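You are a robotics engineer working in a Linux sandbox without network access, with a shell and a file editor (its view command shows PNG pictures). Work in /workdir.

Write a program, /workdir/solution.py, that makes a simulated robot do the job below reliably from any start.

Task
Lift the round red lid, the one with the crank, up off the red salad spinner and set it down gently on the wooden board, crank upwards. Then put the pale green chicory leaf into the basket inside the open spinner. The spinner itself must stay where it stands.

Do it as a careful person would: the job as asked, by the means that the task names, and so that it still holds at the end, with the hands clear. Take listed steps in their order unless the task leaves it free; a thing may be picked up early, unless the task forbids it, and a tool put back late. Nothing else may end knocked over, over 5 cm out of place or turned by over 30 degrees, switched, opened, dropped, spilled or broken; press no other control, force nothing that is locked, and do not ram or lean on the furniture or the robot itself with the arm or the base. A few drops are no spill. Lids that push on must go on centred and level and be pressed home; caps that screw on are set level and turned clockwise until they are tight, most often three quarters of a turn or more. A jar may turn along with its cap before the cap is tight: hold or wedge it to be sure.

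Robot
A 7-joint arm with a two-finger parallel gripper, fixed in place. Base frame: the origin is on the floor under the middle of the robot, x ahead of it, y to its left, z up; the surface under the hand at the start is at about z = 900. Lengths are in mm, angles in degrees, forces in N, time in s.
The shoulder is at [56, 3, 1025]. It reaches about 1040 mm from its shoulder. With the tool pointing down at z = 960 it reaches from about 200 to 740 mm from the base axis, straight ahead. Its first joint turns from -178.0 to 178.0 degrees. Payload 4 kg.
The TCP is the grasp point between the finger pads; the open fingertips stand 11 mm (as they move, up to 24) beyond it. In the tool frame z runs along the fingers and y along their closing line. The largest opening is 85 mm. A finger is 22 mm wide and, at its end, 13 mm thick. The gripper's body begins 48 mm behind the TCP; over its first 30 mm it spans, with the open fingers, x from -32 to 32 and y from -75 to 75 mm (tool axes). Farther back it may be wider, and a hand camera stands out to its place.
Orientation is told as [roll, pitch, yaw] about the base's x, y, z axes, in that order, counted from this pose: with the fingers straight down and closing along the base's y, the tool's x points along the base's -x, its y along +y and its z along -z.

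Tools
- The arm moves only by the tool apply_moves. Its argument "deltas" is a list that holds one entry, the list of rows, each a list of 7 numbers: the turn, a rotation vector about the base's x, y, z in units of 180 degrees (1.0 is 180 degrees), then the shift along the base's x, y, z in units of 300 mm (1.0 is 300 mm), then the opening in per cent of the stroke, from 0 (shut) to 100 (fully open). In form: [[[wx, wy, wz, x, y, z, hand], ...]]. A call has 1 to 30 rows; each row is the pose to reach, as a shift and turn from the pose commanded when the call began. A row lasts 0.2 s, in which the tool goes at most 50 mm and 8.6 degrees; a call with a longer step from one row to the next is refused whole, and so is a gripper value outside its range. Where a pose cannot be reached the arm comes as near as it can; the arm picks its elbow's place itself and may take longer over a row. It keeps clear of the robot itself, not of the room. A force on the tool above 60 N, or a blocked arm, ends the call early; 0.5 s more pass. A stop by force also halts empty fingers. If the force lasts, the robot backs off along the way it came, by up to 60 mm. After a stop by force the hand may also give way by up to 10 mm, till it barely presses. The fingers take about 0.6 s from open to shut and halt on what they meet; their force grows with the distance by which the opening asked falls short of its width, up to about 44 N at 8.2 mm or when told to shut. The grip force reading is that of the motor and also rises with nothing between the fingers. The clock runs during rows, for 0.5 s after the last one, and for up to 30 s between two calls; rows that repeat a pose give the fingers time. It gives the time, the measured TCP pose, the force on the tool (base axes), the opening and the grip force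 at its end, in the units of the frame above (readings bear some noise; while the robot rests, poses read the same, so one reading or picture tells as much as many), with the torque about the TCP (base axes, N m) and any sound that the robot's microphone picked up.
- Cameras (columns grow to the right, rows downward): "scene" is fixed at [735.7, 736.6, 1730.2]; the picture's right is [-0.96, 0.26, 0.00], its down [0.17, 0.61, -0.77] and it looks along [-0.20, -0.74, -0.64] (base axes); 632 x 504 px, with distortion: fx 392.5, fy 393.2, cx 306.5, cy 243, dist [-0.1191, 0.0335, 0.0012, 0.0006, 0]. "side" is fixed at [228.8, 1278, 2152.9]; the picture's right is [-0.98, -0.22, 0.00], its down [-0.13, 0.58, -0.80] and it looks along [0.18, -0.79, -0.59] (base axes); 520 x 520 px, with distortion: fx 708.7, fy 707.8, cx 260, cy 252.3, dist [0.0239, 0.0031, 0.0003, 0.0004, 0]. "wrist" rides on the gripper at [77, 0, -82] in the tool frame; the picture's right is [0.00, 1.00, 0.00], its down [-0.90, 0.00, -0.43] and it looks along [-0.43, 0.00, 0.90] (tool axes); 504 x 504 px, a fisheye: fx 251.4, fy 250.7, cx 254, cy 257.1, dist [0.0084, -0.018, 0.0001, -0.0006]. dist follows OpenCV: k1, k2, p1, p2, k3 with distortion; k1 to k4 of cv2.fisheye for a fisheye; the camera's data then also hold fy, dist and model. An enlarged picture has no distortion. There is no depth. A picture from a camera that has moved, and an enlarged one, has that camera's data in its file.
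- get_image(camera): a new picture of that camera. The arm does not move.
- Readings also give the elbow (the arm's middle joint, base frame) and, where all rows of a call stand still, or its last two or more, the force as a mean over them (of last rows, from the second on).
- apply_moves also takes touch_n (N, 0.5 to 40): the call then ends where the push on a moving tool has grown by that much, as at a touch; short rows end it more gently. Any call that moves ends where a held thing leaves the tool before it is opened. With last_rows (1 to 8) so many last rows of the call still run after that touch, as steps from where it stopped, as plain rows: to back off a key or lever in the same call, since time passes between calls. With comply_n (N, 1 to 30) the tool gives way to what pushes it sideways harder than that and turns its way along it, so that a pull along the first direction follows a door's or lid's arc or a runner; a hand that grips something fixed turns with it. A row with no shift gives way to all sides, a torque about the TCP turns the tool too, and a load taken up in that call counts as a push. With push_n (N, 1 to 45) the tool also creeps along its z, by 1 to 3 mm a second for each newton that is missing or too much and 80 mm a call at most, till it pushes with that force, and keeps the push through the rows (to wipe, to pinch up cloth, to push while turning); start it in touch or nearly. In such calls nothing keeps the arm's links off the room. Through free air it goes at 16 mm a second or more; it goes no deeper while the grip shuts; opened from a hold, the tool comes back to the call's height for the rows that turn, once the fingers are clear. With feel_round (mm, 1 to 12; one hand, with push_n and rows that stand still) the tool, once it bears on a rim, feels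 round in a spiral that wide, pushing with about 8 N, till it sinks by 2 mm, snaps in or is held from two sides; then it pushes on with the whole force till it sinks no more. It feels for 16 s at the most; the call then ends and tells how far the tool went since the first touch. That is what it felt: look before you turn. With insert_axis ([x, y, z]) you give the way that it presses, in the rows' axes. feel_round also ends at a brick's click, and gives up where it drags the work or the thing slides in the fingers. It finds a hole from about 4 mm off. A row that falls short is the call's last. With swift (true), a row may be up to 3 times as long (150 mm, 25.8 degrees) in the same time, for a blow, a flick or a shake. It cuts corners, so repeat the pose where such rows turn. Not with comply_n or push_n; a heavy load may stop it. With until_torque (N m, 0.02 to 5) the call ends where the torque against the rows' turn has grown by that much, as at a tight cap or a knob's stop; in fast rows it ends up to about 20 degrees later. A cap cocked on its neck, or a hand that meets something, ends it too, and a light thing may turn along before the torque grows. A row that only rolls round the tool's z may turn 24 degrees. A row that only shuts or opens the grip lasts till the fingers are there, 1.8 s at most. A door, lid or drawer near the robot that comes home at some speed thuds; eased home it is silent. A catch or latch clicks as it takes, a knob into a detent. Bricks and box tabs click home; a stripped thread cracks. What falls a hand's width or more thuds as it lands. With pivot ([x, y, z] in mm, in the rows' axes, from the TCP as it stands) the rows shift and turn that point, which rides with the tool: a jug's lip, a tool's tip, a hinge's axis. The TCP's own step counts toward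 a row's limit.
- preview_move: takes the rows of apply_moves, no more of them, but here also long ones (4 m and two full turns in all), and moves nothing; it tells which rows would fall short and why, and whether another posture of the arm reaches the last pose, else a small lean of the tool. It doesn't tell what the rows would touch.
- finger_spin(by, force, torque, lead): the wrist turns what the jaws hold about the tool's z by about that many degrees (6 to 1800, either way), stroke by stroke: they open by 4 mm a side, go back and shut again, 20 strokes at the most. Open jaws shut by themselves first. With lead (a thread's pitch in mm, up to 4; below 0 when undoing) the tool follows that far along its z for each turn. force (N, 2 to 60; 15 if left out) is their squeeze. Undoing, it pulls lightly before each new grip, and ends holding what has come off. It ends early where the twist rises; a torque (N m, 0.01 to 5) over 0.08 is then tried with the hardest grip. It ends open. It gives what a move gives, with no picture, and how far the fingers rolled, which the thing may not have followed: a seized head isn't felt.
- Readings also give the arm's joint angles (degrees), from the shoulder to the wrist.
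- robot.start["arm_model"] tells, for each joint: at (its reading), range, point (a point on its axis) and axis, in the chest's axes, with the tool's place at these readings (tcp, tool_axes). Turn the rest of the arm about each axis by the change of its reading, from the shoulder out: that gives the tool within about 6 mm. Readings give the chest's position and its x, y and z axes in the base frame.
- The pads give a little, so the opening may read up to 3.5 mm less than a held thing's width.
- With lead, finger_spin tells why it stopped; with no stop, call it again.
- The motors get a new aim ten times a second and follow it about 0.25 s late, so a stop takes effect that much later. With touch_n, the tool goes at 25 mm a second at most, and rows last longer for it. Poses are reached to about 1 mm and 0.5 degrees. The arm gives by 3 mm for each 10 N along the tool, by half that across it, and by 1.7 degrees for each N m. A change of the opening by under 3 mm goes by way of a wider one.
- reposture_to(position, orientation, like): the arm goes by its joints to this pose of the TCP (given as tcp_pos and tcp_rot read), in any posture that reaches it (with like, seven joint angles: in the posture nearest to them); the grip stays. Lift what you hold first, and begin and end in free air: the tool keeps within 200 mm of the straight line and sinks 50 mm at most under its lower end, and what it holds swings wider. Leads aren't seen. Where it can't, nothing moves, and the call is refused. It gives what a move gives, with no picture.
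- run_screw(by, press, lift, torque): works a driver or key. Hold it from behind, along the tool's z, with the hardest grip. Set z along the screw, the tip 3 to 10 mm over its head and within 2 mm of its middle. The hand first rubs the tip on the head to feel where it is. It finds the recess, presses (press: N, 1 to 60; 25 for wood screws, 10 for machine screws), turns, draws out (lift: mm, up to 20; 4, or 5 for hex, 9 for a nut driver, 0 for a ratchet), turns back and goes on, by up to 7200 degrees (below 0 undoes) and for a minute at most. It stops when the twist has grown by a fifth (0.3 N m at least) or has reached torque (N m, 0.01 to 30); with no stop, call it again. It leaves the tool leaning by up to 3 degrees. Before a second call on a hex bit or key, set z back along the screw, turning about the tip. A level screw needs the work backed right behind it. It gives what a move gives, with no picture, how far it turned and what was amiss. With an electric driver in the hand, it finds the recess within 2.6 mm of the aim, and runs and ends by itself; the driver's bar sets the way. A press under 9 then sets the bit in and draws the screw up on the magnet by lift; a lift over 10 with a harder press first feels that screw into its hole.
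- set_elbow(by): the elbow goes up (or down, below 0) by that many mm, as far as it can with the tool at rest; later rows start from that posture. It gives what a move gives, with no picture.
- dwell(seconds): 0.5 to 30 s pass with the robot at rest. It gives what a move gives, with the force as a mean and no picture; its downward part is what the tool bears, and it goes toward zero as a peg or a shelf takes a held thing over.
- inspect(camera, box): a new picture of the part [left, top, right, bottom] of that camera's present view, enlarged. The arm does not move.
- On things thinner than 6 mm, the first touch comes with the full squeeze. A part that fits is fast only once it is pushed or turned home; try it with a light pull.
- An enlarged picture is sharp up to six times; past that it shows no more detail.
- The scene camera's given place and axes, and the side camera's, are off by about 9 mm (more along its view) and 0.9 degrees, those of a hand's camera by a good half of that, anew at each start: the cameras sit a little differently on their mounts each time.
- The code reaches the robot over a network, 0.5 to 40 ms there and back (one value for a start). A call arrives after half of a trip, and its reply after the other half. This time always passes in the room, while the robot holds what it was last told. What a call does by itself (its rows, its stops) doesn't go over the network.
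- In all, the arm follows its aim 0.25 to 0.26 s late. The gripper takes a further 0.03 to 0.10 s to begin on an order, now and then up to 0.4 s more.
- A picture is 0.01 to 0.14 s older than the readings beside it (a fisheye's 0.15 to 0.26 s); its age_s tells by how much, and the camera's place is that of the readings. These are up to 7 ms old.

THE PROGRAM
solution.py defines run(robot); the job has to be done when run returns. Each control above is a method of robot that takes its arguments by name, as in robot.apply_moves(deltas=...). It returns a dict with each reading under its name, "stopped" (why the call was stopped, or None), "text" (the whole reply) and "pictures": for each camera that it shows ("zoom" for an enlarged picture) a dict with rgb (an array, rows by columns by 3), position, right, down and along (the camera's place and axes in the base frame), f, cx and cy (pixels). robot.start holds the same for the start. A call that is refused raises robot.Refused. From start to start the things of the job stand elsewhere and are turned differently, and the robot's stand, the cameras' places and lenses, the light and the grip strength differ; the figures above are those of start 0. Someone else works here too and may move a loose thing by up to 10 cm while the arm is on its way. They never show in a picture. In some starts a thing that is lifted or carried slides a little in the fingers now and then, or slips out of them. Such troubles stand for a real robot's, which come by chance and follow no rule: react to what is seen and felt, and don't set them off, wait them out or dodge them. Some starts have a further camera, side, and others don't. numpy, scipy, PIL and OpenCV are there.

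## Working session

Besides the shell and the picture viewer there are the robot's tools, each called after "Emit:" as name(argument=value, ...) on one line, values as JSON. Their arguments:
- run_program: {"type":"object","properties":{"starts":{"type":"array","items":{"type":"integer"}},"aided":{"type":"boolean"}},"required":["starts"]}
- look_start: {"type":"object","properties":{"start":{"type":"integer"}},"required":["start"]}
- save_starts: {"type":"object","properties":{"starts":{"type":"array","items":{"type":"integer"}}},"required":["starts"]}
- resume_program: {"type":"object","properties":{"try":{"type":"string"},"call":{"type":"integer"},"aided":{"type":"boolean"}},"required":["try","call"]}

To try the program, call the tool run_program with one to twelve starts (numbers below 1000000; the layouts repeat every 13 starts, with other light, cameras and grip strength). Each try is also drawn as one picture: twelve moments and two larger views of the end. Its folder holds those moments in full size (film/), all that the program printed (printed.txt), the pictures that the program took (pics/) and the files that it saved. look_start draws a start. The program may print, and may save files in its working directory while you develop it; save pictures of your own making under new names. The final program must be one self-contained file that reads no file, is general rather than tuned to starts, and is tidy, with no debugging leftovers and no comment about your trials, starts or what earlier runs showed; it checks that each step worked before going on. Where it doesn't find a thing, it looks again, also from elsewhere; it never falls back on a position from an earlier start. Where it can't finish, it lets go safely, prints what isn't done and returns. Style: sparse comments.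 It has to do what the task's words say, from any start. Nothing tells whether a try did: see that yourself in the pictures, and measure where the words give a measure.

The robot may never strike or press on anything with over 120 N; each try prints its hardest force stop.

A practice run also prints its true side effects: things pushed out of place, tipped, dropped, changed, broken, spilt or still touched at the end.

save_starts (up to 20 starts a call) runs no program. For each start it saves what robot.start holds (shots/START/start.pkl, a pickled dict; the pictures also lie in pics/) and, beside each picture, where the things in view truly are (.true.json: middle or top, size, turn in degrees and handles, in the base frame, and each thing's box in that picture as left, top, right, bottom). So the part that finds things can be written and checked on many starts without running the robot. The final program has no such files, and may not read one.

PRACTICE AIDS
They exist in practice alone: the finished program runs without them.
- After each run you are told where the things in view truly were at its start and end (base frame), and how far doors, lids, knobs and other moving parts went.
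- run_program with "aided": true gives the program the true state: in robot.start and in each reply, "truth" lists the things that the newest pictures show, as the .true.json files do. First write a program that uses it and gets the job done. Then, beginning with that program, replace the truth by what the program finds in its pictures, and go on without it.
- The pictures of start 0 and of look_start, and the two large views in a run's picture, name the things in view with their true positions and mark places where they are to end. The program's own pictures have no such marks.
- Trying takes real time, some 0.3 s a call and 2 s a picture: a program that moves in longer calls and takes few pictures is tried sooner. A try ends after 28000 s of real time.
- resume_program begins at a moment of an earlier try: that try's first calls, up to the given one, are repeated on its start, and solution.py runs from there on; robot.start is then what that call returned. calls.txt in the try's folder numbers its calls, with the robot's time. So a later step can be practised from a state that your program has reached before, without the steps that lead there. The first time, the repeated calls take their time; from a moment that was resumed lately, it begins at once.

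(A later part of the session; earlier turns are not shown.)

```bash
cd /workdir; cat dev/job.py
```

```text
class Trouble(Exception):
    """A step did not work."""


def pose(heading, tilt):
    """Tool axes with the fingers leaning from straight down toward heading, the camera on top."""
    return Rotation.from_euler("ZY", [heading, -tilt], degrees=True).as_matrix() @ np.diag([1, -1, -1])


def turn_between(start, end):
    return Rotation.from_matrix(end @ start.T).as_rotvec()


def tip_length(gap):
    """How far the fingertips stand beyond the TCP."""
    return float(np.interp(gap, [0, 39, 50, 68, 85], [24, 22.5, 20.8, 16.7, 11]))


class Arm:
    def __init__(self, robot):
        self.robot = robot
        self.shoulder = np.add(robot.start["chest position"], [60, 0, 0])
        self.opening = 100
        self.offset = np.zeros(3)
        self.trail = []
        self.read(robot.start)
        self.goal = self.tcp, self.axes

    def read(self, reply):
        self.tcp = np.array(reply["tcp_pos"], float)
        self.axes = Rotation.from_euler("xyz", reply["tcp_rot"], degrees=True).as_matrix() @ DOWN
        self.gap = reply["finger_gap"]
        self.load = -reply.get("mean force", reply["contact_force"])[2]

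    @property
    def holding(self):
        return self.gap > 0.85 * self.opening + 2.5

    def bearing(self, point):
        return heading_of(point - self.shoulder)

    def stretch(self, point, axes):
        """The distance from shoulder to wrist."""
        return np.linalg.norm(point - HAND_LENGTH * axes[:, 2] - self.shoulder)

    def look(self, camera="wrist"):
        shift = self.axes @ self.offset if camera == "wrist" else 0
        return View(self.robot.get_image(camera=camera)["pictures"][camera], shift)

    def move(self, *way, step=30, touch=None):
        """Go through (point, axes) pairs and settle; True if a touch ended the move."""
        held = self.holding
        poses = [self.goal]
        for point, axes in way:
            start, start_axes = poses[-1]
            turn = turn_between(start_axes, axes)
            rows = int(max(np.linalg.norm(point - start) / step, np.linalg.norm(turn) / 0.14)) + 1
            poses += [(start + (point - start) * s, Rotation.from_rotvec(turn * s).as_matrix() @ start_axes)
                      for s in np.arange(1, rows + 1) / rows]
        poses = poses[1:] + poses[-1:] * 2
        for first in range(0, len(poses), 30):
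            part = poses[first:first + 30]
            rows = [[*turn_between(self.goal[1], axes) / np.pi, *(point - self.goal[0]) / 300, self.opening]
                    for point, axes in part]
            options = {"touch_n": touch} if touch else {}
            reply = self.robot.apply_moves(deltas=[np.array(rows).tolist()], **options)
            self.read(reply)
            self.goal = part[-1]
            astray = np.linalg.norm(self.tcp - self.goal[0]) + 100 * np.linalg.norm(turn_between(self.axes, self.goal[1]))
            if reply["stopped"] or astray > 12:
                self.goal = self.tcp, self.axes
            if held and not self.holding:
                raise Trouble("the thing slipped out of the fingers")
            if reply["stopped"] or astray > 12:
                if touch and "force on the tool changed" in (reply["stopped"] or ""):
                    return True
                raise Trouble(reply["stopped"] or "the arm could not reach a pose")
        return False

    def shift(self, by, **options):
        return self.move((self.goal[0] + by, self.goal[1]), **options)

    def approach(self, *way):
        """A slow move through space that should be free."""
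        if self.move(*way, step=10, touch=5):
            raise Trouble("something is in the way")

    def retreat(self):
        """Back along the trail that led in."""
        way, self.trail = [step for step in self.trail[::-1] if step[0][2] > self.tcp[2]], []
        if way:
            self.move(*way, step=20)

    def set_gap(self, gap, shift=np.zeros(3)):
        self.opening = float(np.clip(gap / 0.85, 0, 100))
        self.read(self.robot.apply_moves(deltas=[[[0, 0, 0, *(shift / 300).tolist(), self.opening]] * 3]))
        self.goal = self.goal[0] + shift, self.goal[1]

    def overlook(self, bearing):
        """Look over the counter from high up, with the elbow up and the wrist untwisted."""
        point, axes = at_height(self.shoulder + 420 * toward(bearing), CRUISE), pose(bearing, 35)
        if np.allclose(point, self.goal[0]):
            return
        angles = Rotation.from_matrix(axes @ DOWN).as_euler("xyz", degrees=True)
        self.read(self.robot.reposture_to(position=point.tolist(), orientation=angles.tolist(),
                                          like=[bearing, -3, 0, 70, 0, 80, 0]))
        self.goal = self.tcp, self.axes
        self.move((point, axes))

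    def rise(self):
        """Straight up out of the clutter; the wrist cannot point straight down from high up."""
        point, axes = self.goal
        bearing = self.bearing(point)
        with suppress(Trouble):
            self.move((at_height(point, max(point[2], COUNTER + 290)), axes))
        lean = np.degrees(np.arcsin(np.clip(axes[:, 2] @ toward(bearing), -1, 1)))
        leant = Rotation.from_rotvec(np.radians(35 - lean) * toward(bearing - 90)).as_matrix() @ axes
        inward = max(apart(point, self.shoulder) - 560, 0) * toward(bearing)
        self.move((at_height(point - inward, max(point[2], CRUISE)), leant))


class Job:
    def __init__(self, robot):
        self.robot = robot
        self.arm = Arm(robot)
        self.fixed_cameras = [name for name in robot.start["pictures"] if name != "wrist"]
        self.lid = self.board = self.tub = self.leaf = None
        self.board_from_afar = {}
        self.blocked = []
        self.pinches = 0

    def search(self, finder, name, near=None):
        """Look from one place after another till the finder sees its thing."""
        bearings = [0, -30, 30, -60, 60]
        if near is not None:
            bearings.insert(0, self.arm.bearing(near))
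        for bearing in bearings:
            self.arm.overlook(bearing)
            found = finder(self.arm.look())
            if found:
                return found
        raise Trouble(f"the {name} is not to be seen")

    def survey(self):
        arm = self.arm
        arm.set_gap(85)
        arm.rise()
        arm.overlook(0)
        arm.offset = camera_offset(arm.look(), arm.tcp, arm.axes)
        self.lid = self.search(find_lid, "lid")
        self.tub = at_height(self.lid.centre, COUNTER)
        self.board = self.search(find_board, "board")
        self.board_from_afar = {name: find_board(arm.look(name), self.board) for name in self.fixed_cameras}
        self.leaf = self.leaf_below(arm.look())

    def follow_board(self):
        """Track the board with the fixed cameras while the lid hides it; True if it has moved."""
        for name, before in self.board_from_afar.items():
            now = before and find_board(self.arm.look(name), before)
            if not now:
                continue
            moved = apart(now.centre, before.centre) > 25
            if moved:
                self.board = Sighting(self.board.centre + now.centre - before.centre, now.heading)
                self.board_from_afar = {name: now}
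            return moved
        return False

    def lid_place(self):
        """Near the board's middle, a little toward its free front edge and away from the leaf."""
        along, across = toward(self.board.heading), toward(self.board.heading + 90)
        place = self.board.centre + 14 * across * np.sign(across @ -self.board.centre)
        if self.leaf:
            place = place + 10 * along * np.sign(along @ (place - self.leaf.centre))
        return place + LID_DEPTH * UP

    def hub_pose(self, centre, heading, axis=UP):
        """The grip on the crank's hub, with the fingers' lower corners on the disc."""
        lean = leaning(axis)
        return centre + lean @ (HUB_GRIP[0] * toward(heading) + HUB_GRIP[1] * UP), lean @ pose(heading, HUB_TILT)

    def easy_heading(self, centre, wanted, play):
        """The heading nearest to the wanted one at which the hub is well within reach."""
        for change in sorted(range(-play, play + 1, 5), key=abs):
            if 300 < self.arm.stretch(*self.hub_pose(centre, wanted + change)) < 700:
                return wanted + change
        raise Trouble("the lid or its place is out of reach")

    def view_lid(self):
        """Look at the lid from close by, again if it is not where it was expected."""
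        arm = self.arm
        for _ in range(4):
            expected = self.lid.centre
            bearing = arm.bearing(expected)
            arm.move((expected - 130 * toward(bearing) + 150 * UP, pose(bearing, 50)))
            lid = find_lid(arm.look())
            self.lid = lid or self.search(find_lid, "lid", expected)
            if lid and apart(lid.centre, expected) < 40:
                return
        raise Trouble("the lid cannot be made out")

    def grip_lid(self):
        arm = self.arm
        self.view_lid()
        lid = self.lid
        inward = np.clip(wrap(arm.bearing(lid.centre) - lid.heading), -7, 7)
        heading = self.easy_heading(lid.centre, lid.heading + inward, 25)
        for _ in range(3):
            point, axes = self.hub_pose(lid.centre, heading, lid.axis)
            arm.move((point - 60 * toward(heading) + 65 * UP, axes))
            expected, lid = lid, find_lid(arm.look())
            if not lid:
                raise Trouble("the lid cannot be made out")
            if apart(lid.centre, expected.centre) < 15:
                break
        self.lid = lid
        point, axes = self.hub_pose(lid.centre, heading, lid.axis)
        arm.set_gap(55)
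        arm.approach((point + 35 * UP, axes), (point + 12 * UP, axes))
        if not arm.move((point - 15 * UP, axes), step=1.5, touch=2):
            raise Trouble("the lid is not where it was seen")
        self.follow_board()
        arm.set_gap(0)
        if abs(arm.gap - HUB) > 5:
            raise Trouble("the fingers missed the lid's hub")
        if apart(lid.centre, self.tub) < 60 and lid.centre[2] > COUNTER + TUB_HEIGHT:
            self.tub = at_height(lid.centre, COUNTER)
        arm.shift(12 * UP, step=4)
        if not 4 < arm.load < 13:
            raise Trouble("the lid did not come up freely")
        return heading

    def bear_down(self):
        """Lower a touching thing till its support carries it."""
        for _ in range(20):
            if self.arm.load < 1:
                return
            self.arm.shift(-1.2 * UP)
        raise Trouble("the lid does not come to rest")

    def hover_pose(self, side):
        """The lid a little above its place, with the wrist bent to the given side."""
        place = self.lid_place()
        point, axes = self.hub_pose(place, self.easy_heading(place, self.arm.bearing(place) + 20 * side, 40))
        return point + 40 * UP, axes

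    def move_lid(self):
        arm = self.arm
        heading = self.grip_lid()
        # Straightening the wrist on the way would make the elbow swing out.
        side = np.copysign(1, wrap(heading - arm.bearing(arm.tcp)))
        point, axes = self.hover_pose(side)
        high = max(arm.tcp[2] + 30, point[2])
        if apart(arm.tcp, point) > 150:
            high = max(high, COUNTER + DISC_ON_TUB + 78)
        top = at_height(arm.goal[0], high), pose(heading, HUB_TILT)
        arm.move((arm.goal[0] + 20 * UP, arm.goal[1]), top, top, (at_height(point, high), axes), (point, axes), step=48)
        if self.follow_board():
            arm.move(self.hover_pose(side))
        self.lid.centre = self.lid_place()
        if not arm.shift(-70 * UP, step=4, touch=5):
            raise Trouble("the board is not where it was seen")
        self.bear_down()
        self.leave()
        if not self.lid_on_board():
            raise Trouble("the lid does not rest on the board")

    def lid_on_board(self):
        self.lid = self.search(find_lid, "lid", self.lid.centre)
        self.follow_board()
        off = self.lid.centre - self.lid_place()
        return np.hypot(*off[:2]) < 50 and abs(off[2]) < 15 and self.lid.axis[2] > np.cos(np.radians(7))

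    def leave(self):
        """Open a little, draw back, and only then open fully."""
        arm = self.arm
        if arm.holding:
            arm.set_gap(arm.gap + 20)
        if arm.trail:
            arm.retreat()
        else:
            arm.shift(40 * UP - 10 * arm.axes[:, 2], step=15)
        arm.rise()
        arm.set_gap(85)

    def leaf_below(self, view):
        ahead = self.arm.shoulder + 480 * toward(self.arm.bearing(self.arm.tcp))
        return find_leaf(view, ahead, 350, COUNTER + np.array([0, 25, 60, 110, 160]))

    def clearance(self, point, axes):
        """The room between the hand and the spinner or the lid."""
        balls = point + HAND[:, :3] @ axes.T
        crank = self.lid.centre + 100 * toward(self.lid.heading)
        bodies = [(self.tub, [*TUB, (0, 270)]), (self.lid.centre, [*LID, (0, 25)]), (crank, [(15, 0), (15, 90)])]
        gaps = []
        for origin, profile in bodies:
            flat = np.c_[np.hypot(*(balls - origin)[:, :2].T), balls[:, 2] - origin[2]]
            section = np.float32([*profile, (-9, profile[-1][1]), (-9, profile[0][1])])
            gaps += [-cv2.pointPolygonTest(section, tuple(p), True) - r for p, r in zip(flat, HAND[:, 3])]
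        return min(gaps)

    def leaf_pose(self, heading, tilt, gap=LEAF_WIDTH):
        """The fingertips on the leaf's support, on either side of its widest part."""
        axes = pose(heading, tilt)
        station = self.leaf.centre - 7 * toward(self.leaf.heading) - LEAF_EDGE * UP
        corner = tip_length(gap) * axes[:, 2] - 11 * np.sign(tilt) * axes[:, 0]
        return station - corner - 7 * np.sign(tilt) * toward(heading), axes

    def leaf_lean(self):
        """The most upright heading and tilt along the leaf that has room and has not met anything."""
        arm = self.arm
        options = []
        for heading in (self.leaf.heading, self.leaf.heading + 180):
            for tilt in range(-30, 50, 10):
                point, axes = self.leaf_pose(heading, tilt)
                twist = abs(wrap(heading - arm.bearing(point)))
                stations = [point - back * axes[:, 2] for back in (0, 40, 80, 130, 180, 240)]
                if twist > 165 or not all(290 < arm.stretch(p, axes) < 730 for p in stations):
                    continue
                room = min(self.clearance(p, axes) for p in stations)
                met = sum(apart(place, self.leaf.centre) < 30 and np.linalg.norm(turn_between(tried, axes)) < 0.3
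                          for place, tried in self.blocked)
                options.append((abs(tilt) + 4 * max(0, 15 - room) + 60 * met, room, heading, tilt))
        if not options:
            raise Trouble("the leaf is out of reach")
        return min(options)[1:]

    def roll(self, start, *stops):
        """Waypoints through (point, heading, tilt) stops that keep the wrist from winding up."""
        stops = [np.r_[point, wrap(heading - self.arm.bearing(point)), tilt]
                 for point, heading, tilt in (start, *stops)]
        states = [a + s * (b - a) for a, b in zip(stops, stops[1:]) for s in (0.5, 1)]
        return [(state[:3], pose(self.arm.bearing(state[:3]) + state[3], state[4])) for state in states]

    def view_leaf(self, span):
        """Find the leaf again from where the hand is."""
        levels = np.unique(np.maximum(self.leaf.centre[2] - LEAF_EDGE + np.arange(-44, 45, 11), COUNTER))
        before, leaf = self.leaf, find_leaf(self.arm.look(), self.leaf.centre, span, levels)
        if not leaf:
            raise Trouble("the leaf is not where it was seen")
        self.leaf = leaf
        return apart(leaf.centre, before.centre)

    def along_leaf(self, heading):
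        return heading + wrap(2 * (self.leaf.heading - heading)) / 2

    def reach_for_leaf(self):
        """Come in along the fingers, looking on the way, till the hand hovers near the leaf."""
        arm = self.arm
        self.leaf = self.search(self.leaf_below, "leaf", self.leaf and self.leaf.centre)
        room, heading, tilt = self.leaf_lean()
        point, axes = self.leaf_pose(heading, tilt)
        high = point - axes[:, 2] * (COUNTER + 300 - point[2]) / -axes[2, 2]
        arm.move(*self.roll((arm.tcp, arm.bearing(arm.tcp), 35), (high, heading, tilt)))
        for back in (170, 80, 80, 80, 80):
            heading = self.along_leaf(heading)
            point, axes = self.leaf_pose(heading, tilt)
            level = point - axes[:, 2] * (arm.goal[0][2] - point[2]) / -axes[2, 2]
            arm.trail = [(point - axes[:, 2] * (COUNTER + 300 - point[2]) / -axes[2, 2], axes)]
            self.enter((level, axes), (point - back * axes[:, 2], axes))
            if self.view_leaf(130) < 8 and back < 100:
                break
        return self.along_leaf(heading), tilt

    def enter(self, *way):
        try:
            self.arm.approach(*way)
        except Trouble:
            self.blocked.append((self.leaf.centre, way[-1][1]))
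            raise

    def straddle_leaf(self, heading, tilt):
        """Feel for the leaf's support with the fingers on either side, and centre them on the leaf."""
        arm = self.arm
        point, axes = self.leaf_pose(heading, tilt, 56)
        arm.set_gap(56)
        self.enter((point - 60 * axes[:, 2], axes), (point - 18 * axes[:, 2], axes))
        if not arm.move((point + 30 * axes[:, 2], axes), step=1.5, touch=2):
            raise Trouble("the leaf is not where it was seen")
        support = self.leaf.centre[2] - LEAF_EDGE + arm.tcp[2] - point[2]
        leaf = find_leaf(arm.look(), arm.tcp + 20 * axes[:, 2], 30, [support])
        if not leaf or apart(leaf.centre, self.leaf.centre) > 25:
            raise Trouble("the leaf is not between the fingers")
        self.leaf = leaf
        return self.along_leaf(heading)

    def pinch_leaf(self, heading, tilt, side):
        """Nudged onto its side, the leaf rolls up on edge as the fingers close, deep between the pads."""
        arm = self.arm
        point, axes = self.leaf_pose(heading, tilt, 56)
        point = point + 2 * UP
        arm.move((arm.goal[0] + 2 * UP, arm.goal[1]), (point, axes), (point + 13 * side * axes[:, 1], axes), step=3)
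        arm.move((point + side * axes[:, 1], axes), step=4)
        arm.set_gap(45)
        point = self.leaf_pose(heading, tilt)[0] + side * axes[:, 1] - 0.5 * UP
        for _ in range(3):
            arm.move((point, axes), step=2)
            if arm.tcp[2] < point[2] + 0.5:
                break
            point = point - 0.3 * UP
        for gap in (38, 33, 28, 23, 18, 5):
            arm.set_gap(gap, -(tip_length(gap) - tip_length(min(arm.gap, LEAF_WIDTH))) * axes[:, 2])

    def grip_leaf(self):
        arm = self.arm
        heading, tilt = self.reach_for_leaf()
        heading = self.straddle_leaf(heading, tilt)
        self.pinches += 1
        self.pinch_leaf(heading, tilt, (-1) ** self.pinches)
        on_edge = abs(arm.gap - LEAF_THICKNESS) < 1.8 and arm.load > -5
        # A leaf that lies upside down cannot be tipped, and is taken by its two edges.
        by_edges = abs(arm.gap - LEAF_WIDTH) < 2.5 and self.pinches > 1
        if not (on_edge or by_edges):
            raise Trouble("the fingers have no good hold on the leaf")
        return heading, tilt

    def way_into_basket(self):
        """Poses down the tub's axis, as upright as the arm's reach allows."""
        bearing = self.arm.bearing(self.tub)
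        way = []
        for back, height in ((40, 340), (10, 230), (5, 140), (5, 70), (5, 35)):
            point = self.tub - back * toward(bearing) + height * UP
            tilts = np.arange(max(0.15 * (height - 200), 0), 60)
            tilt = next((t for t in tilts if self.arm.stretch(point, pose(bearing, t)) < 729), None)
            if tilt is None:
                raise Trouble("the basket is out of reach")
            way.append((point, bearing, tilt))
        return way

    def follow_tub(self):
        tub = find_open_tub(self.arm.look(), self.tub)
        if tub and apart(tub.centre, self.tub) > 12:
            self.tub = tub.centre

    def carry_leaf(self, heading, tilt):
        """Out along the fingers, up, and across to above the basket."""
        arm = self.arm
        point, axes = arm.goal
        over = self.way_into_basket()[0]
        out = point - (240 if tilt else 110) * axes[:, 2]
        twist = wrap(heading - arm.bearing(point))
        high = at_height(out, COUNTER + 310)
        stops = [(high, heading - 0.45 * twist, tilt / 2)]
        # The board's corner is known to be free of other things, should the leaf slip.
        corner = min((self.board.centre + Rotation.from_euler("z", self.board.heading, degrees=True).apply(
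            [i * BOARD[0] / 2, k * BOARD[1] / 2, 0]) for i in (1, -1) for k in (1, -1)), key=lambda c: apart(c, self.tub))
        if apart(out, self.tub) > apart(corner, self.tub) + 60:
            via = at_height(corner + 25 * unit(self.board.centre - corner), over[0][2])
            stops.append((via, arm.bearing(via) + 0.3 * twist, 15))
        arm.trail = [(out, axes)]
        arm.move((point - 15 * axes[:, 2], axes), (out, axes), *self.roll((out, heading, tilt), *stops, over), step=48)

    def move_leaf(self):
        arm = self.arm
        if self.pinches and self.leaf_in_basket():
            return
        self.carry_leaf(*self.grip_leaf())
        self.follow_tub()
        way = arm.trail = [(point, pose(bearing, tilt)) for point, bearing, tilt in self.way_into_basket()]
        arm.move(*way[:3])
        arm.approach(way[3])
        with suppress(Trouble):
            arm.move(way[4], step=2.5, touch=2)
        arm.set_gap(56)
        arm.retreat()
        if not self.leaf_in_basket():
            raise Trouble("the leaf is not to be seen in the basket")

    def leaf_in_basket(self):
        arm = self.arm
        point, bearing, tilt = self.way_into_basket()[0]
        if apart(arm.tcp, point) > 20:
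            arm.overlook(bearing)
        arm.set_gap(85)
        for aside in (0, 50, -50):
            arm.move((point + aside * toward(bearing + 90), pose(bearing, tilt)))
            if leaf_down_in(arm.look(), self.tub):
                return True
        return False

    def let_go(self):
        """Put down whatever is still held, open the hand and leave."""
        arm = self.arm
        if arm.holding:
            with suppress(Trouble):
                arm.move((at_height(arm.goal[0], COUNTER), arm.goal[1]), step=4, touch=6)
        self.leave()

    def attempt(self, step):
        for _ in range(7):
            try:
                return step()
            except (Trouble, self.robot.Refused) as trouble:
                print(f"{step.__name__}: {trouble}")
                self.let_go()
        raise Trouble(f"{step.__name__} failed")


def run(robot):
    job = Job(robot)
    undone = ["the lid is not on the board", "the leaf is not in the basket"]
    try:
        job.attempt(job.survey)
        for step in (job.move_lid, job.move_leaf):
            job.attempt(step)
            undone.pop(0)
        job.arm.overlook(0)
    except (Trouble, robot.Refused) as trouble:
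        print(trouble)
    print("Not done: " + "; ".join(undone) if undone else "Done.")
```

```bash
cd /workdir; cat dev/vis.py; cat dev/dbg.py; cat dev/mk.sh; cat dev/lg.sh
```

```text
"""Set the salad spinner's lid down on the board, then lay the chicory leaf in the basket."""
from contextlib import suppress
from dataclasses import dataclass

import cv2
import numpy as np
from scipy.optimize import least_squares
from scipy.spatial.transform import Rotation

UP = np.array([0.0, 0.0, 1.0])
DOWN = np.diag([-1.0, 1.0, -1.0])
COUNTER = 900.0
CRUISE = COUNTER + 420
HAND_LENGTH = 310

# Shapes in mm. Round things are (radius, height) pairs; the lid's origin is the top of its disc.
LID = [(160, -81), (161, -59), (159, -44), (50, -9)]
DISC = [(51, -10), (51, -3), (49, 0)]
TUB = [(104, 0), (152, 257)]
LID_DEPTH = 82
DISC_ON_TUB = 322
TUB_HEIGHT = 262
BASKET_FLOOR = 26
BOARD = (360, 250, 22)
LEAF = [(-60, 14), (-35, 18.8), (-12, 20.2), (10, 19), (30, 15.2), (45, 10.8), (55, 5), (60, 1.5)]
LEAF_EDGE = 12
LEAF_WIDTH = 39
LEAF_THICKNESS = 12
HUB = 33
HUB_GRIP = (-9, 15)
HUB_TILT = 77
# The hand, its camera and the wrist as balls: x, y, z in the tool frame and radius.
HAND = np.array([(0, 38, 5, 14), (0, -38, 5, 14), (0, 48, -45, 27), (0, -48, -45, 27), (77, 0, -88, 36),
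                 (0, 0, -100, 50), (0, 0, -150, 55), (0, 0, -200, 58), (0, 0, -250, 62), (0, 0, -300, 65)])


def unit(v):
    return v / np.linalg.norm(v, axis=-1, keepdims=True)


def wrap(angle):
    return (angle + 180) % 360 - 180


def toward(heading):
    return np.array([np.cos(np.radians(heading)), np.sin(np.radians(heading)), 0.0])


def heading_of(v):
    return float(np.degrees(np.arctan2(v[1], v[0])))


def at_height(p, z):
    return np.array([p[0], p[1], z], float)


def apart(a, b):
    return float(np.hypot(a[0] - b[0], a[1] - b[1]))


def leaning(axis):
    """The least rotation that takes straight up to this axis."""
    return Rotation.align_vectors([axis], [UP])[0].as_matrix()


@dataclass
class Sighting:
    centre: np.ndarray
    heading: float = 0.0
    axis: np.ndarray = None
    score: float = 0.0


class View:
    """A picture with its camera's geometry and white-balanced colours."""

    def __init__(self, pic, shift=0.0):
        self.rgb = np.asarray(pic["rgb"], np.float32)
        self.place = np.asarray(pic["position"], float) + shift
        self.axes = np.array([pic["right"], pic["down"], pic["along"]], float)
        self.focal = np.array([pic["f"], pic.get("fy", pic["f"])])
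        self.middle = np.array([pic["cx"], pic["cy"]])
        self.fisheye = pic.get("model") == "fisheye"
        self.dist = np.asarray(pic.get("dist", np.zeros(5)), float)
        high, low = self.rgb.max(2), self.rgb.min(2)
        greys = self.rgb[(high > 60) & (high < 245) & (high - low < 0.4 * high)]
        cast = np.ones(3, np.float32)
        if len(greys) > 500:
            cast = np.median(greys / greys.mean(1, keepdims=True), axis=0)
        hsv = cv2.cvtColor(self.rgb / cast / 255, cv2.COLOR_RGB2HSV)
        self.hue, self.sat, self.value = cv2.split(hsv)
        self.clipped = self.rgb[..., 0] > 246
        self.red = (np.abs(wrap(self.hue + 4)) < 15) & (self.sat > 0.5) & (self.value > 0.12)
        leafy = (self.hue > 50) & (self.hue < 95) & (self.value > 0.12)
        self.green = leafy * np.clip((self.sat - 0.08) / 0.4, 0, 1)

    def fisheye_gain(self, angle):
        return 1 + sum(k * angle ** (2 * i + 2) for i, k in enumerate(self.dist))

    def rays(self, pixels):
        xy = (np.asarray(pixels, float).reshape(-1, 2) - self.middle) / self.focal
        if not self.fisheye:
            xy = cv2.undistortPoints(xy[:, None], np.eye(3), self.dist)[:, 0]
            return unit(np.c_[xy, np.ones(len(xy))]) @ self.axes
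        radius = np.hypot(*xy.T) + 1e-9
        angle = radius
        for _ in range(6):
            angle = radius / self.fisheye_gain(angle)
        return np.c_[xy * (np.sin(angle) / radius)[:, None], np.cos(angle)] @ self.axes

    def pixels(self, points):
        c = (np.asarray(points, float).reshape(-1, 3) - self.place) @ self.axes.T
        if self.fisheye:
            off = np.hypot(c[:, 0], c[:, 1]) + 1e-9
            angle = np.arctan2(off, c[:, 2])
            xy = c[:, :2] * (angle * self.fisheye_gain(angle) / off)[:, None]
        else:
            k1, k2, p1, p2, k3 = self.dist
            xy = c[:, :2] / np.maximum(c[:, 2:], 1)
            r2 = (xy ** 2).sum(1, keepdims=True)
            xy = xy * (1 + k1 * r2 + k2 * r2 ** 2 + k3 * r2 ** 3 + 2 * xy @ [[p2], [p1]]) + r2 * [p2, p1]
        return xy * self.focal + self.middle

    def on_level(self, pixels, z):
        d = self.rays(pixels)
        return self.place + d * ((z - self.place[2]) / np.minimum(d[:, 2], -0.02))[:, None]

    def sample(self, image, points):
        uv = self.pixels(points).astype(np.float32).reshape(*points.shape[:-1], 2)
        return cv2.remap(image.astype(np.float32), uv[..., 0], uv[..., 1], cv2.INTER_LINEAR)


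def grown(mask, by):
    return cv2.dilate(mask.astype(np.uint8), np.ones((2 * by + 1,) * 2, np.uint8)) > 0


def cleaned(mask):
    return cv2.morphologyEx(mask.astype(np.uint8), cv2.MORPH_OPEN, np.ones((3, 3), np.uint8)) > 0


def blobs(mask, least, most=8):
    """The largest connected parts of a mask."""
    _, labels, stats, _ = cv2.connectedComponentsWithStats(mask.astype(np.uint8))
    area = stats[1:, cv2.CC_STAT_AREA]
    return [labels == i + 1 for i in np.argsort(-area)[:most] if area[i] >= least]


def pixels_of(mask):
    return np.argwhere(mask)[:, ::-1]


def outline(mask, keep=None, most=300):
    contours, _ = cv2.findContours(mask.astype(np.uint8), cv2.RETR_EXTERNAL, cv2.CHAIN_APPROX_NONE)
    points = np.vstack(contours)[:, 0]
    if keep is not None:
        points = points[keep[points[:, 1], points[:, 0]]]
    return np.ascontiguousarray(points[:: len(points) // most + 1])


def lathe(profile):
    turn = np.linspace(0, 2 * np.pi, 48, endpoint=False)
    return np.vstack([np.c_[r * np.cos(turn), r * np.sin(turn), np.full(48, z)] for r, z in profile])


class Edge:
    """Outline pixels, to be compared with the silhouette of a convex body."""

    def __init__(self, view, pixels):
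        rays = view.rays(pixels)
        self.view = view
        self.frame = leaning(unit(rays.mean(0)))
        self.seen = self.flatten(rays)

    def flatten(self, rays):
        c = rays @ self.frame
        return self.view.focal[0] * c[:, :2] / np.maximum(c[:, 2:], 0.05)

    def silhouette(self, body):
        flat = self.flatten(unit(body - self.view.place))
        return flat[cv2.convexHull(flat.astype(np.float32), returnPoints=False)[:, 0]]

    def misfit(self, body):
        """How far each pixel lies outside the silhouette."""
        hull = self.silhouette(body)
        side = np.roll(hull, -1, 0) - hull
        out = np.c_[side[:, 1], -side[:, 0]] / (np.hypot(*side.T)[:, None] + 1e-9)
        return (self.seen @ out.T - (hull * out).sum(1)).max(1)

    def coverage(self, body, slack=2.5):
        """The share of the silhouette's round along which pixels lie on it."""
        close = self.seen[np.abs(self.misfit(body)) < slack] - self.silhouette(body).mean(0)
        return len(set(np.degrees(np.arctan2(*close.T)) // 10)) / 36


def fitted(misfit, start):
    for scale in (8, 1.2):
        start = least_squares(misfit, start, loss="cauchy", f_scale=scale, max_nfev=25).x
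    return start


def find_lid(view):
    """The lid's pose from its white disc and red outline; the heading is the crank's."""
    red = cleaned(view.red)
    white = cleaned((view.sat < 0.3) & (view.value > 0.33))
    lid_shape, disc_shape = lathe(LID), lathe(DISC)
    best = None
    for part in blobs(red, 2000, 2):
        within = np.zeros(red.shape, np.uint8)
        cv2.fillConvexPoly(within, cv2.convexHull(outline(part)), 1)
        for disc in blobs(white & (within > 0), 120, 4):
            ring = outline(disc, grown(part, 2))
            rim = outline(part, ~grown(view.value < 0.12, 2) & ~grown(disc, 3))
            if min(len(ring), len(rim)) < 30:
                continue
            ring, rim = Edge(view, ring), Edge(view, rim)

            def posed(shape, x):
                return shape @ Rotation.from_rotvec([x[3] / 160, x[4] / 160, 0]).as_matrix().T + x[:3]

            def misfit(x):
                return np.r_[ring.misfit(posed(disc_shape, x)) + 0.5,
                             rim.misfit(posed(lid_shape, x)) + 0.5]

            span = max(cv2.minAreaRect(ring.seen.astype(np.float32))[1])
            guess = view.place + view.rays(pixels_of(disc).mean(0))[0] * view.focal[0] * 98 / span
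            x = fitted(misfit, np.r_[guess, 0, 0])
            covers = ring.coverage(posed(disc_shape, x)), rim.coverage(posed(lid_shape, x))
            if min(covers) > 0.3 and (best is None or sum(covers) > best.score):
                best = Sighting(x[:3], 0.0, posed(UP, x) - x[:3], sum(covers))
    if best is None or best.score < 0.9:
        return None
    headings = np.arange(360)
    spokes = np.array([np.outer(np.arange(30, 105, 5), toward(h)) + 20 * UP for h in headings])
    black = (view.value < 0.42) & ~view.red & (view.sat < 0.5)
    dark = view.sample(black, spokes @ leaning(best.axis).T + best.centre).mean(1)
    dark = np.convolve(np.tile(dark, 3), np.hanning(25) / 12, "same")[360:720]
    best.heading = wrap(float(dark.argmax()))
    return best


def find_open_tub(view, near):
    """The middle of the open spinner's foot, found within a hand's width of near."""
    red = cleaned(view.red)
    if red.sum() < 1500:
        return None
    shape = lathe(TUB)
    edge = Edge(view, outline(red, ~grown(view.value < 0.1, 2), 500))
    best = None
    for shift in [np.zeros(3)] + [70 * toward(h) for h in range(0, 360, 90)]:
        x = fitted(lambda x: edge.misfit(shape + [*x, near[2]]) + 0.5, (near + shift)[:2])
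        centre = at_height(x, near[2])
        score = edge.coverage(shape + centre, 4)
        if score > 0.45 and apart(centre, near) < 130 and (best is None or score > best.score + 0.05):
            best = Sighting(centre, score=score)
    return best


def find_board(view, last=None):
    """The middle of the board's top and its long way; with a last sighting, a few corners will do."""
    length, width, thick = BOARD
    top = COUNTER + thick
    warm = (view.hue > 22) & ((view.hue < 48) | view.clipped & (view.hue < 78))
    parts = blobs(cleaned(warm & (view.sat > 0.19) & (view.value > 0.2)), 100, 20)
    places = [view.on_level(pixels_of(part).mean(0), top)[0] for part in parts]
    if last:
        parts = [part for part, place in zip(parts, places) if apart(place, last.centre) < 240]
    else:
        parts = [part for part, place in zip(parts, places) if apart(place, UP) < 1100][:1]
    if not parts:
        return None
    wood = np.any(parts, axis=0)
    # Its reflection in the steel is paler than the wood itself.
    wood = cleaned(wood & (view.sat > 0.6 * np.percentile(view.sat[wood], 75)))
    pixels = outline(wood, ~grown(view.red, 3)) if wood.any() else []
    if len(pixels) < 60:
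        return None
    edge = Edge(view, pixels)
    corners = [(length / 2, width / 2 - 8), (length / 2 - 8, width / 2)]
    shape = np.array([(i * x, j * y, z) for x, y in corners
                      for i in (1, -1) for j in (1, -1) for z in (0, -thick)])

    def posed(x):
        return shape @ Rotation.from_rotvec(UP * x[2] / 200).as_matrix().T + [x[0], x[1], top]

    middle, _, angle = cv2.minAreaRect(view.on_level(pixels, top)[:, :2].astype(np.float32))
    starts = [(last.centre, last.heading)] if last else [(middle, angle), (middle, angle + 90)]
    best = None
    for centre, heading in starts:
        x = fitted(lambda x: edge.misfit(posed(x)) + 0.5, [*centre[:2], np.radians(heading) * 200])
        score = edge.coverage(posed(x), 4)
        fits = (edge.misfit(posed(x)) > 10).mean() < 0.25
        if fits and score > (0.25 if last else 0.6) and (best is None or score > best.score):
            best = Sighting(at_height(x, top), np.degrees(x[2] / 200), score=score)
    return best


def grid(half_length, half_width, step):
    """Coordinates along and across of a regular grid."""
    along, across = (np.arange(-(h // step), h // step + 1) * step for h in (half_length, half_width))
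    return np.meshgrid(along, across, indexing="ij")


def leaf_pattern(step):
    """How yellow-green the leaf is: at its edges, and more so toward the tip."""
    along, across = grid(80, 32, step)
    inside = np.interp(along, *np.transpose(LEAF), left=-9, right=-9) - np.abs(across)
    band = np.interp(along, [-55, 0, 60], [2, 6, 9])
    pattern = (inside > 0) * np.clip((band - inside) / 3 + 0.5, 0, 1) * np.interp(along, [-55, 0], [0.3, 1])
    pattern = cv2.GaussianBlur(pattern, (0, 0), 0.8)
    return unit((pattern - pattern.mean()).ravel()).reshape(pattern.shape).astype(np.float32)


def match_leaf(view, near, span, step, headings):
    """The best match of the leaf's pattern on the level of near."""
    pattern = leaf_pattern(step)
    along, across = grid(span + 80, span + 32, step)
    best = Sighting(near, score=-1)
    for heading in headings:
        points = near + along[..., None] * toward(heading) + across[..., None] * toward(heading + 90)
        seen = view.sample(view.green, points)
        mean, square = (cv2.matchTemplate(m, np.ones_like(pattern), cv2.TM_CCORR) for m in (seen, seen ** 2))
        spread = square - mean ** 2 / pattern.size + 0.05 ** 2 * pattern.size
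        score = cv2.matchTemplate(seen, pattern, cv2.TM_CCORR) / np.sqrt(spread)
        i, j = np.unravel_index(score.argmax(), score.shape)
        if score[i, j] > best.score:
            centre = points[i + pattern.shape[0] // 2, j + pattern.shape[1] // 2]
            best = Sighting(centre, wrap(heading), score=float(score[i, j]))
    return best


def find_leaf(view, near, span, levels):
    """The leaf's middle and the way its tip points; it lies on one of the levels."""
    rough = [match_leaf(view, at_height(near, z + LEAF_EDGE), span, 3, range(0, 360, 10)) for z in levels]
    best = max(rough, key=lambda leaf: leaf.score)
    best = match_leaf(view, best.centre, 8, 1, best.heading + np.arange(-8, 9))
    return best if best.score > 0.55 else None


def leaf_down_in(view, tub):
    """Whether the leaf shows through the basket's mouth, small enough to lie at its bottom."""
    mouth = np.zeros(view.green.shape, np.uint8)
    rim = view.pixels(lathe([(135, TUB_HEIGHT)]) + tub)
    cv2.fillConvexPoly(mouth, cv2.convexHull(rim.astype(np.int32)), 1)
    for part in blobs(grown(cleaned((view.green > 0.4) & (view.value > 0.25) & (mouth > 0)), 4), 150, 1):
        flat = view.on_level(outline(part), COUNTER + BASKET_FLOOR)[:, :2]
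        return 40 < max(cv2.minAreaRect(flat.astype(np.float32))[1]) < 190
    return False


def camera_offset(view, tcp, axes):
    """How far the hand camera sits from its stated place, in tool axes, by the open fingertips."""
    corners = np.array([(-11, 42.5, -22), (-11, 42.5, 10), (10, 42.5, 10), (10, 49, 10), (10, 49, 5)])
    share = np.linspace(0.15, 0.85, 8)[:, None, None]
    edge = corners[:-1] + share * np.diff(corners, axis=0)
    outward = unit(np.cross((view.place - tcp) @ axes - edge, np.diff(corners, axis=0)))
    sides = np.array([edge + 0.9 * outward, edge - 0.9 * outward]).reshape(2, -1, 3)
    sides = np.concatenate([sides, sides * [1, -1, 1]], axis=1)
    light = np.log(view.value + 0.05)
    best = np.zeros(3)
    for step in (1, 0.25):
        shifts = best + step * (np.argwhere(np.ones((31,) * 3)) - 15)
        outer, inner = (view.sample(light, (side - shifts[:, None]) @ axes.T + tcp) for side in sides)
        contrast = np.clip(outer - inner, -0.3, 0.8).mean(1)
        best = shifts[contrast.argmax()]
    return best


def _log(*a):
    with open('log.txt','a') as f: print(*a,file=f)
_T={}
def _wrapf(name,truth,dz):
    f=globals()[name]
    def g(*a,**k):
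        s=f(*a,**k);t=_T.get(truth)
        if s is None:_log('  >',name,None)
        elif isinstance(s,Sighting):
            c=None if t is None else np.array(t.get('centre',t.get('top')))+[0,0,dz]
            _log('  >',name,s.centre.round(1),'h%.0f s%.2f'%(wrap(s.heading),s.score),'' if s.axis is None else np.degrees(s.axis[:2]).round(1),'' if c is None else f'err {(s.centre-c).round(1)}')
        else:_log('  >',name,s)
        return s
    g.__name__=name;globals()[name]=g
for _n in (('find_lid','spinner lid',39),('find_board','board',0),('find_leaf','chicory leaf',5),('find_open_tub','inside of the spinner basket',-26),('camera_offset','',0),('leaf_down_in','',0)):_wrapf(*_n)
class _Robot:
    def __init__(s,r):
        s.r=r;s.start=r.start;s.Refused=r.Refused;s.n=0
        for t in r.start.get('truth',[]):_T[t['name']]=t
    def __getattr__(s,n):
        def call(**k):
            import sys
            who=[];fr=sys._getframe(1)
            while fr and len(who)<3: who.append(fr.f_code.co_name);fr=fr.f_back
            r=getattr(s.r,n)(**k);s.n+=1;o=''
            for t in r.get('truth',[]):
                _T[t['name']]=t
                if 'tcp_pos' in r and t['name'] in('spinner lid','chicory leaf') and np.linalg.norm(np.array(t['centre'])-r['tcp_pos'])<90:
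                    o+=f" rel {(np.array(t['centre'])-r['tcp_pos']).round(1)} t{t.get('tilt')}"
            if 'tcp_pos' in r and n!='get_image':
                _log(s.n,'<'.join(w for w in who if w!='move'),r['time_s'],r['tcp_pos'],'Fz',r.get('mean force',r['contact_force'])[2],'gap',r['finger_gap'],r['finger_force'],str([round(x) for x in r['joint angles']]).replace(' ',''),(r['stopped'] or '')[:60],r.get('sound',''),o)
            else:_log(s.n,n,k.get('camera',''))
            return r
        return call
_run=run
def run(robot):
    _run(_Robot(robot))
cd /workdir/dev
if [ "$1" = dbg ]; then cat vis.py job.py dbg.py > ../solution.py; else cat vis.py job.py > ../solution.py; fi
python3 -m py_compile ../solution.py; rm -rf ../__pycache__
# log lines FROM..TO of a run, shortened
grep -v "get_image\|overlook" runs/$1/log.txt | awk -v a=$2 -v b=$3 '{if($1+0>0)n=$1+0} n>=a&&n<=b' | sed -E 's/\[-?[0-9]+(,-?[0-9]+){6}\]//; s/stopped in row ([0-9]+): the force on the tool changed[a-z ]*/TOUCH\1 /; s/stopped in row ([0-9]+): the held thing left[a-z; ]*/LOST\1 /; s/<(attempt|move_leaf|grip_leaf|move_lid|run)//g; s/<(enter|reach_for_leaf)//g; s/, /,/g; s/  +/ /g; s/\[ /[/g' | cut -c1-150
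```

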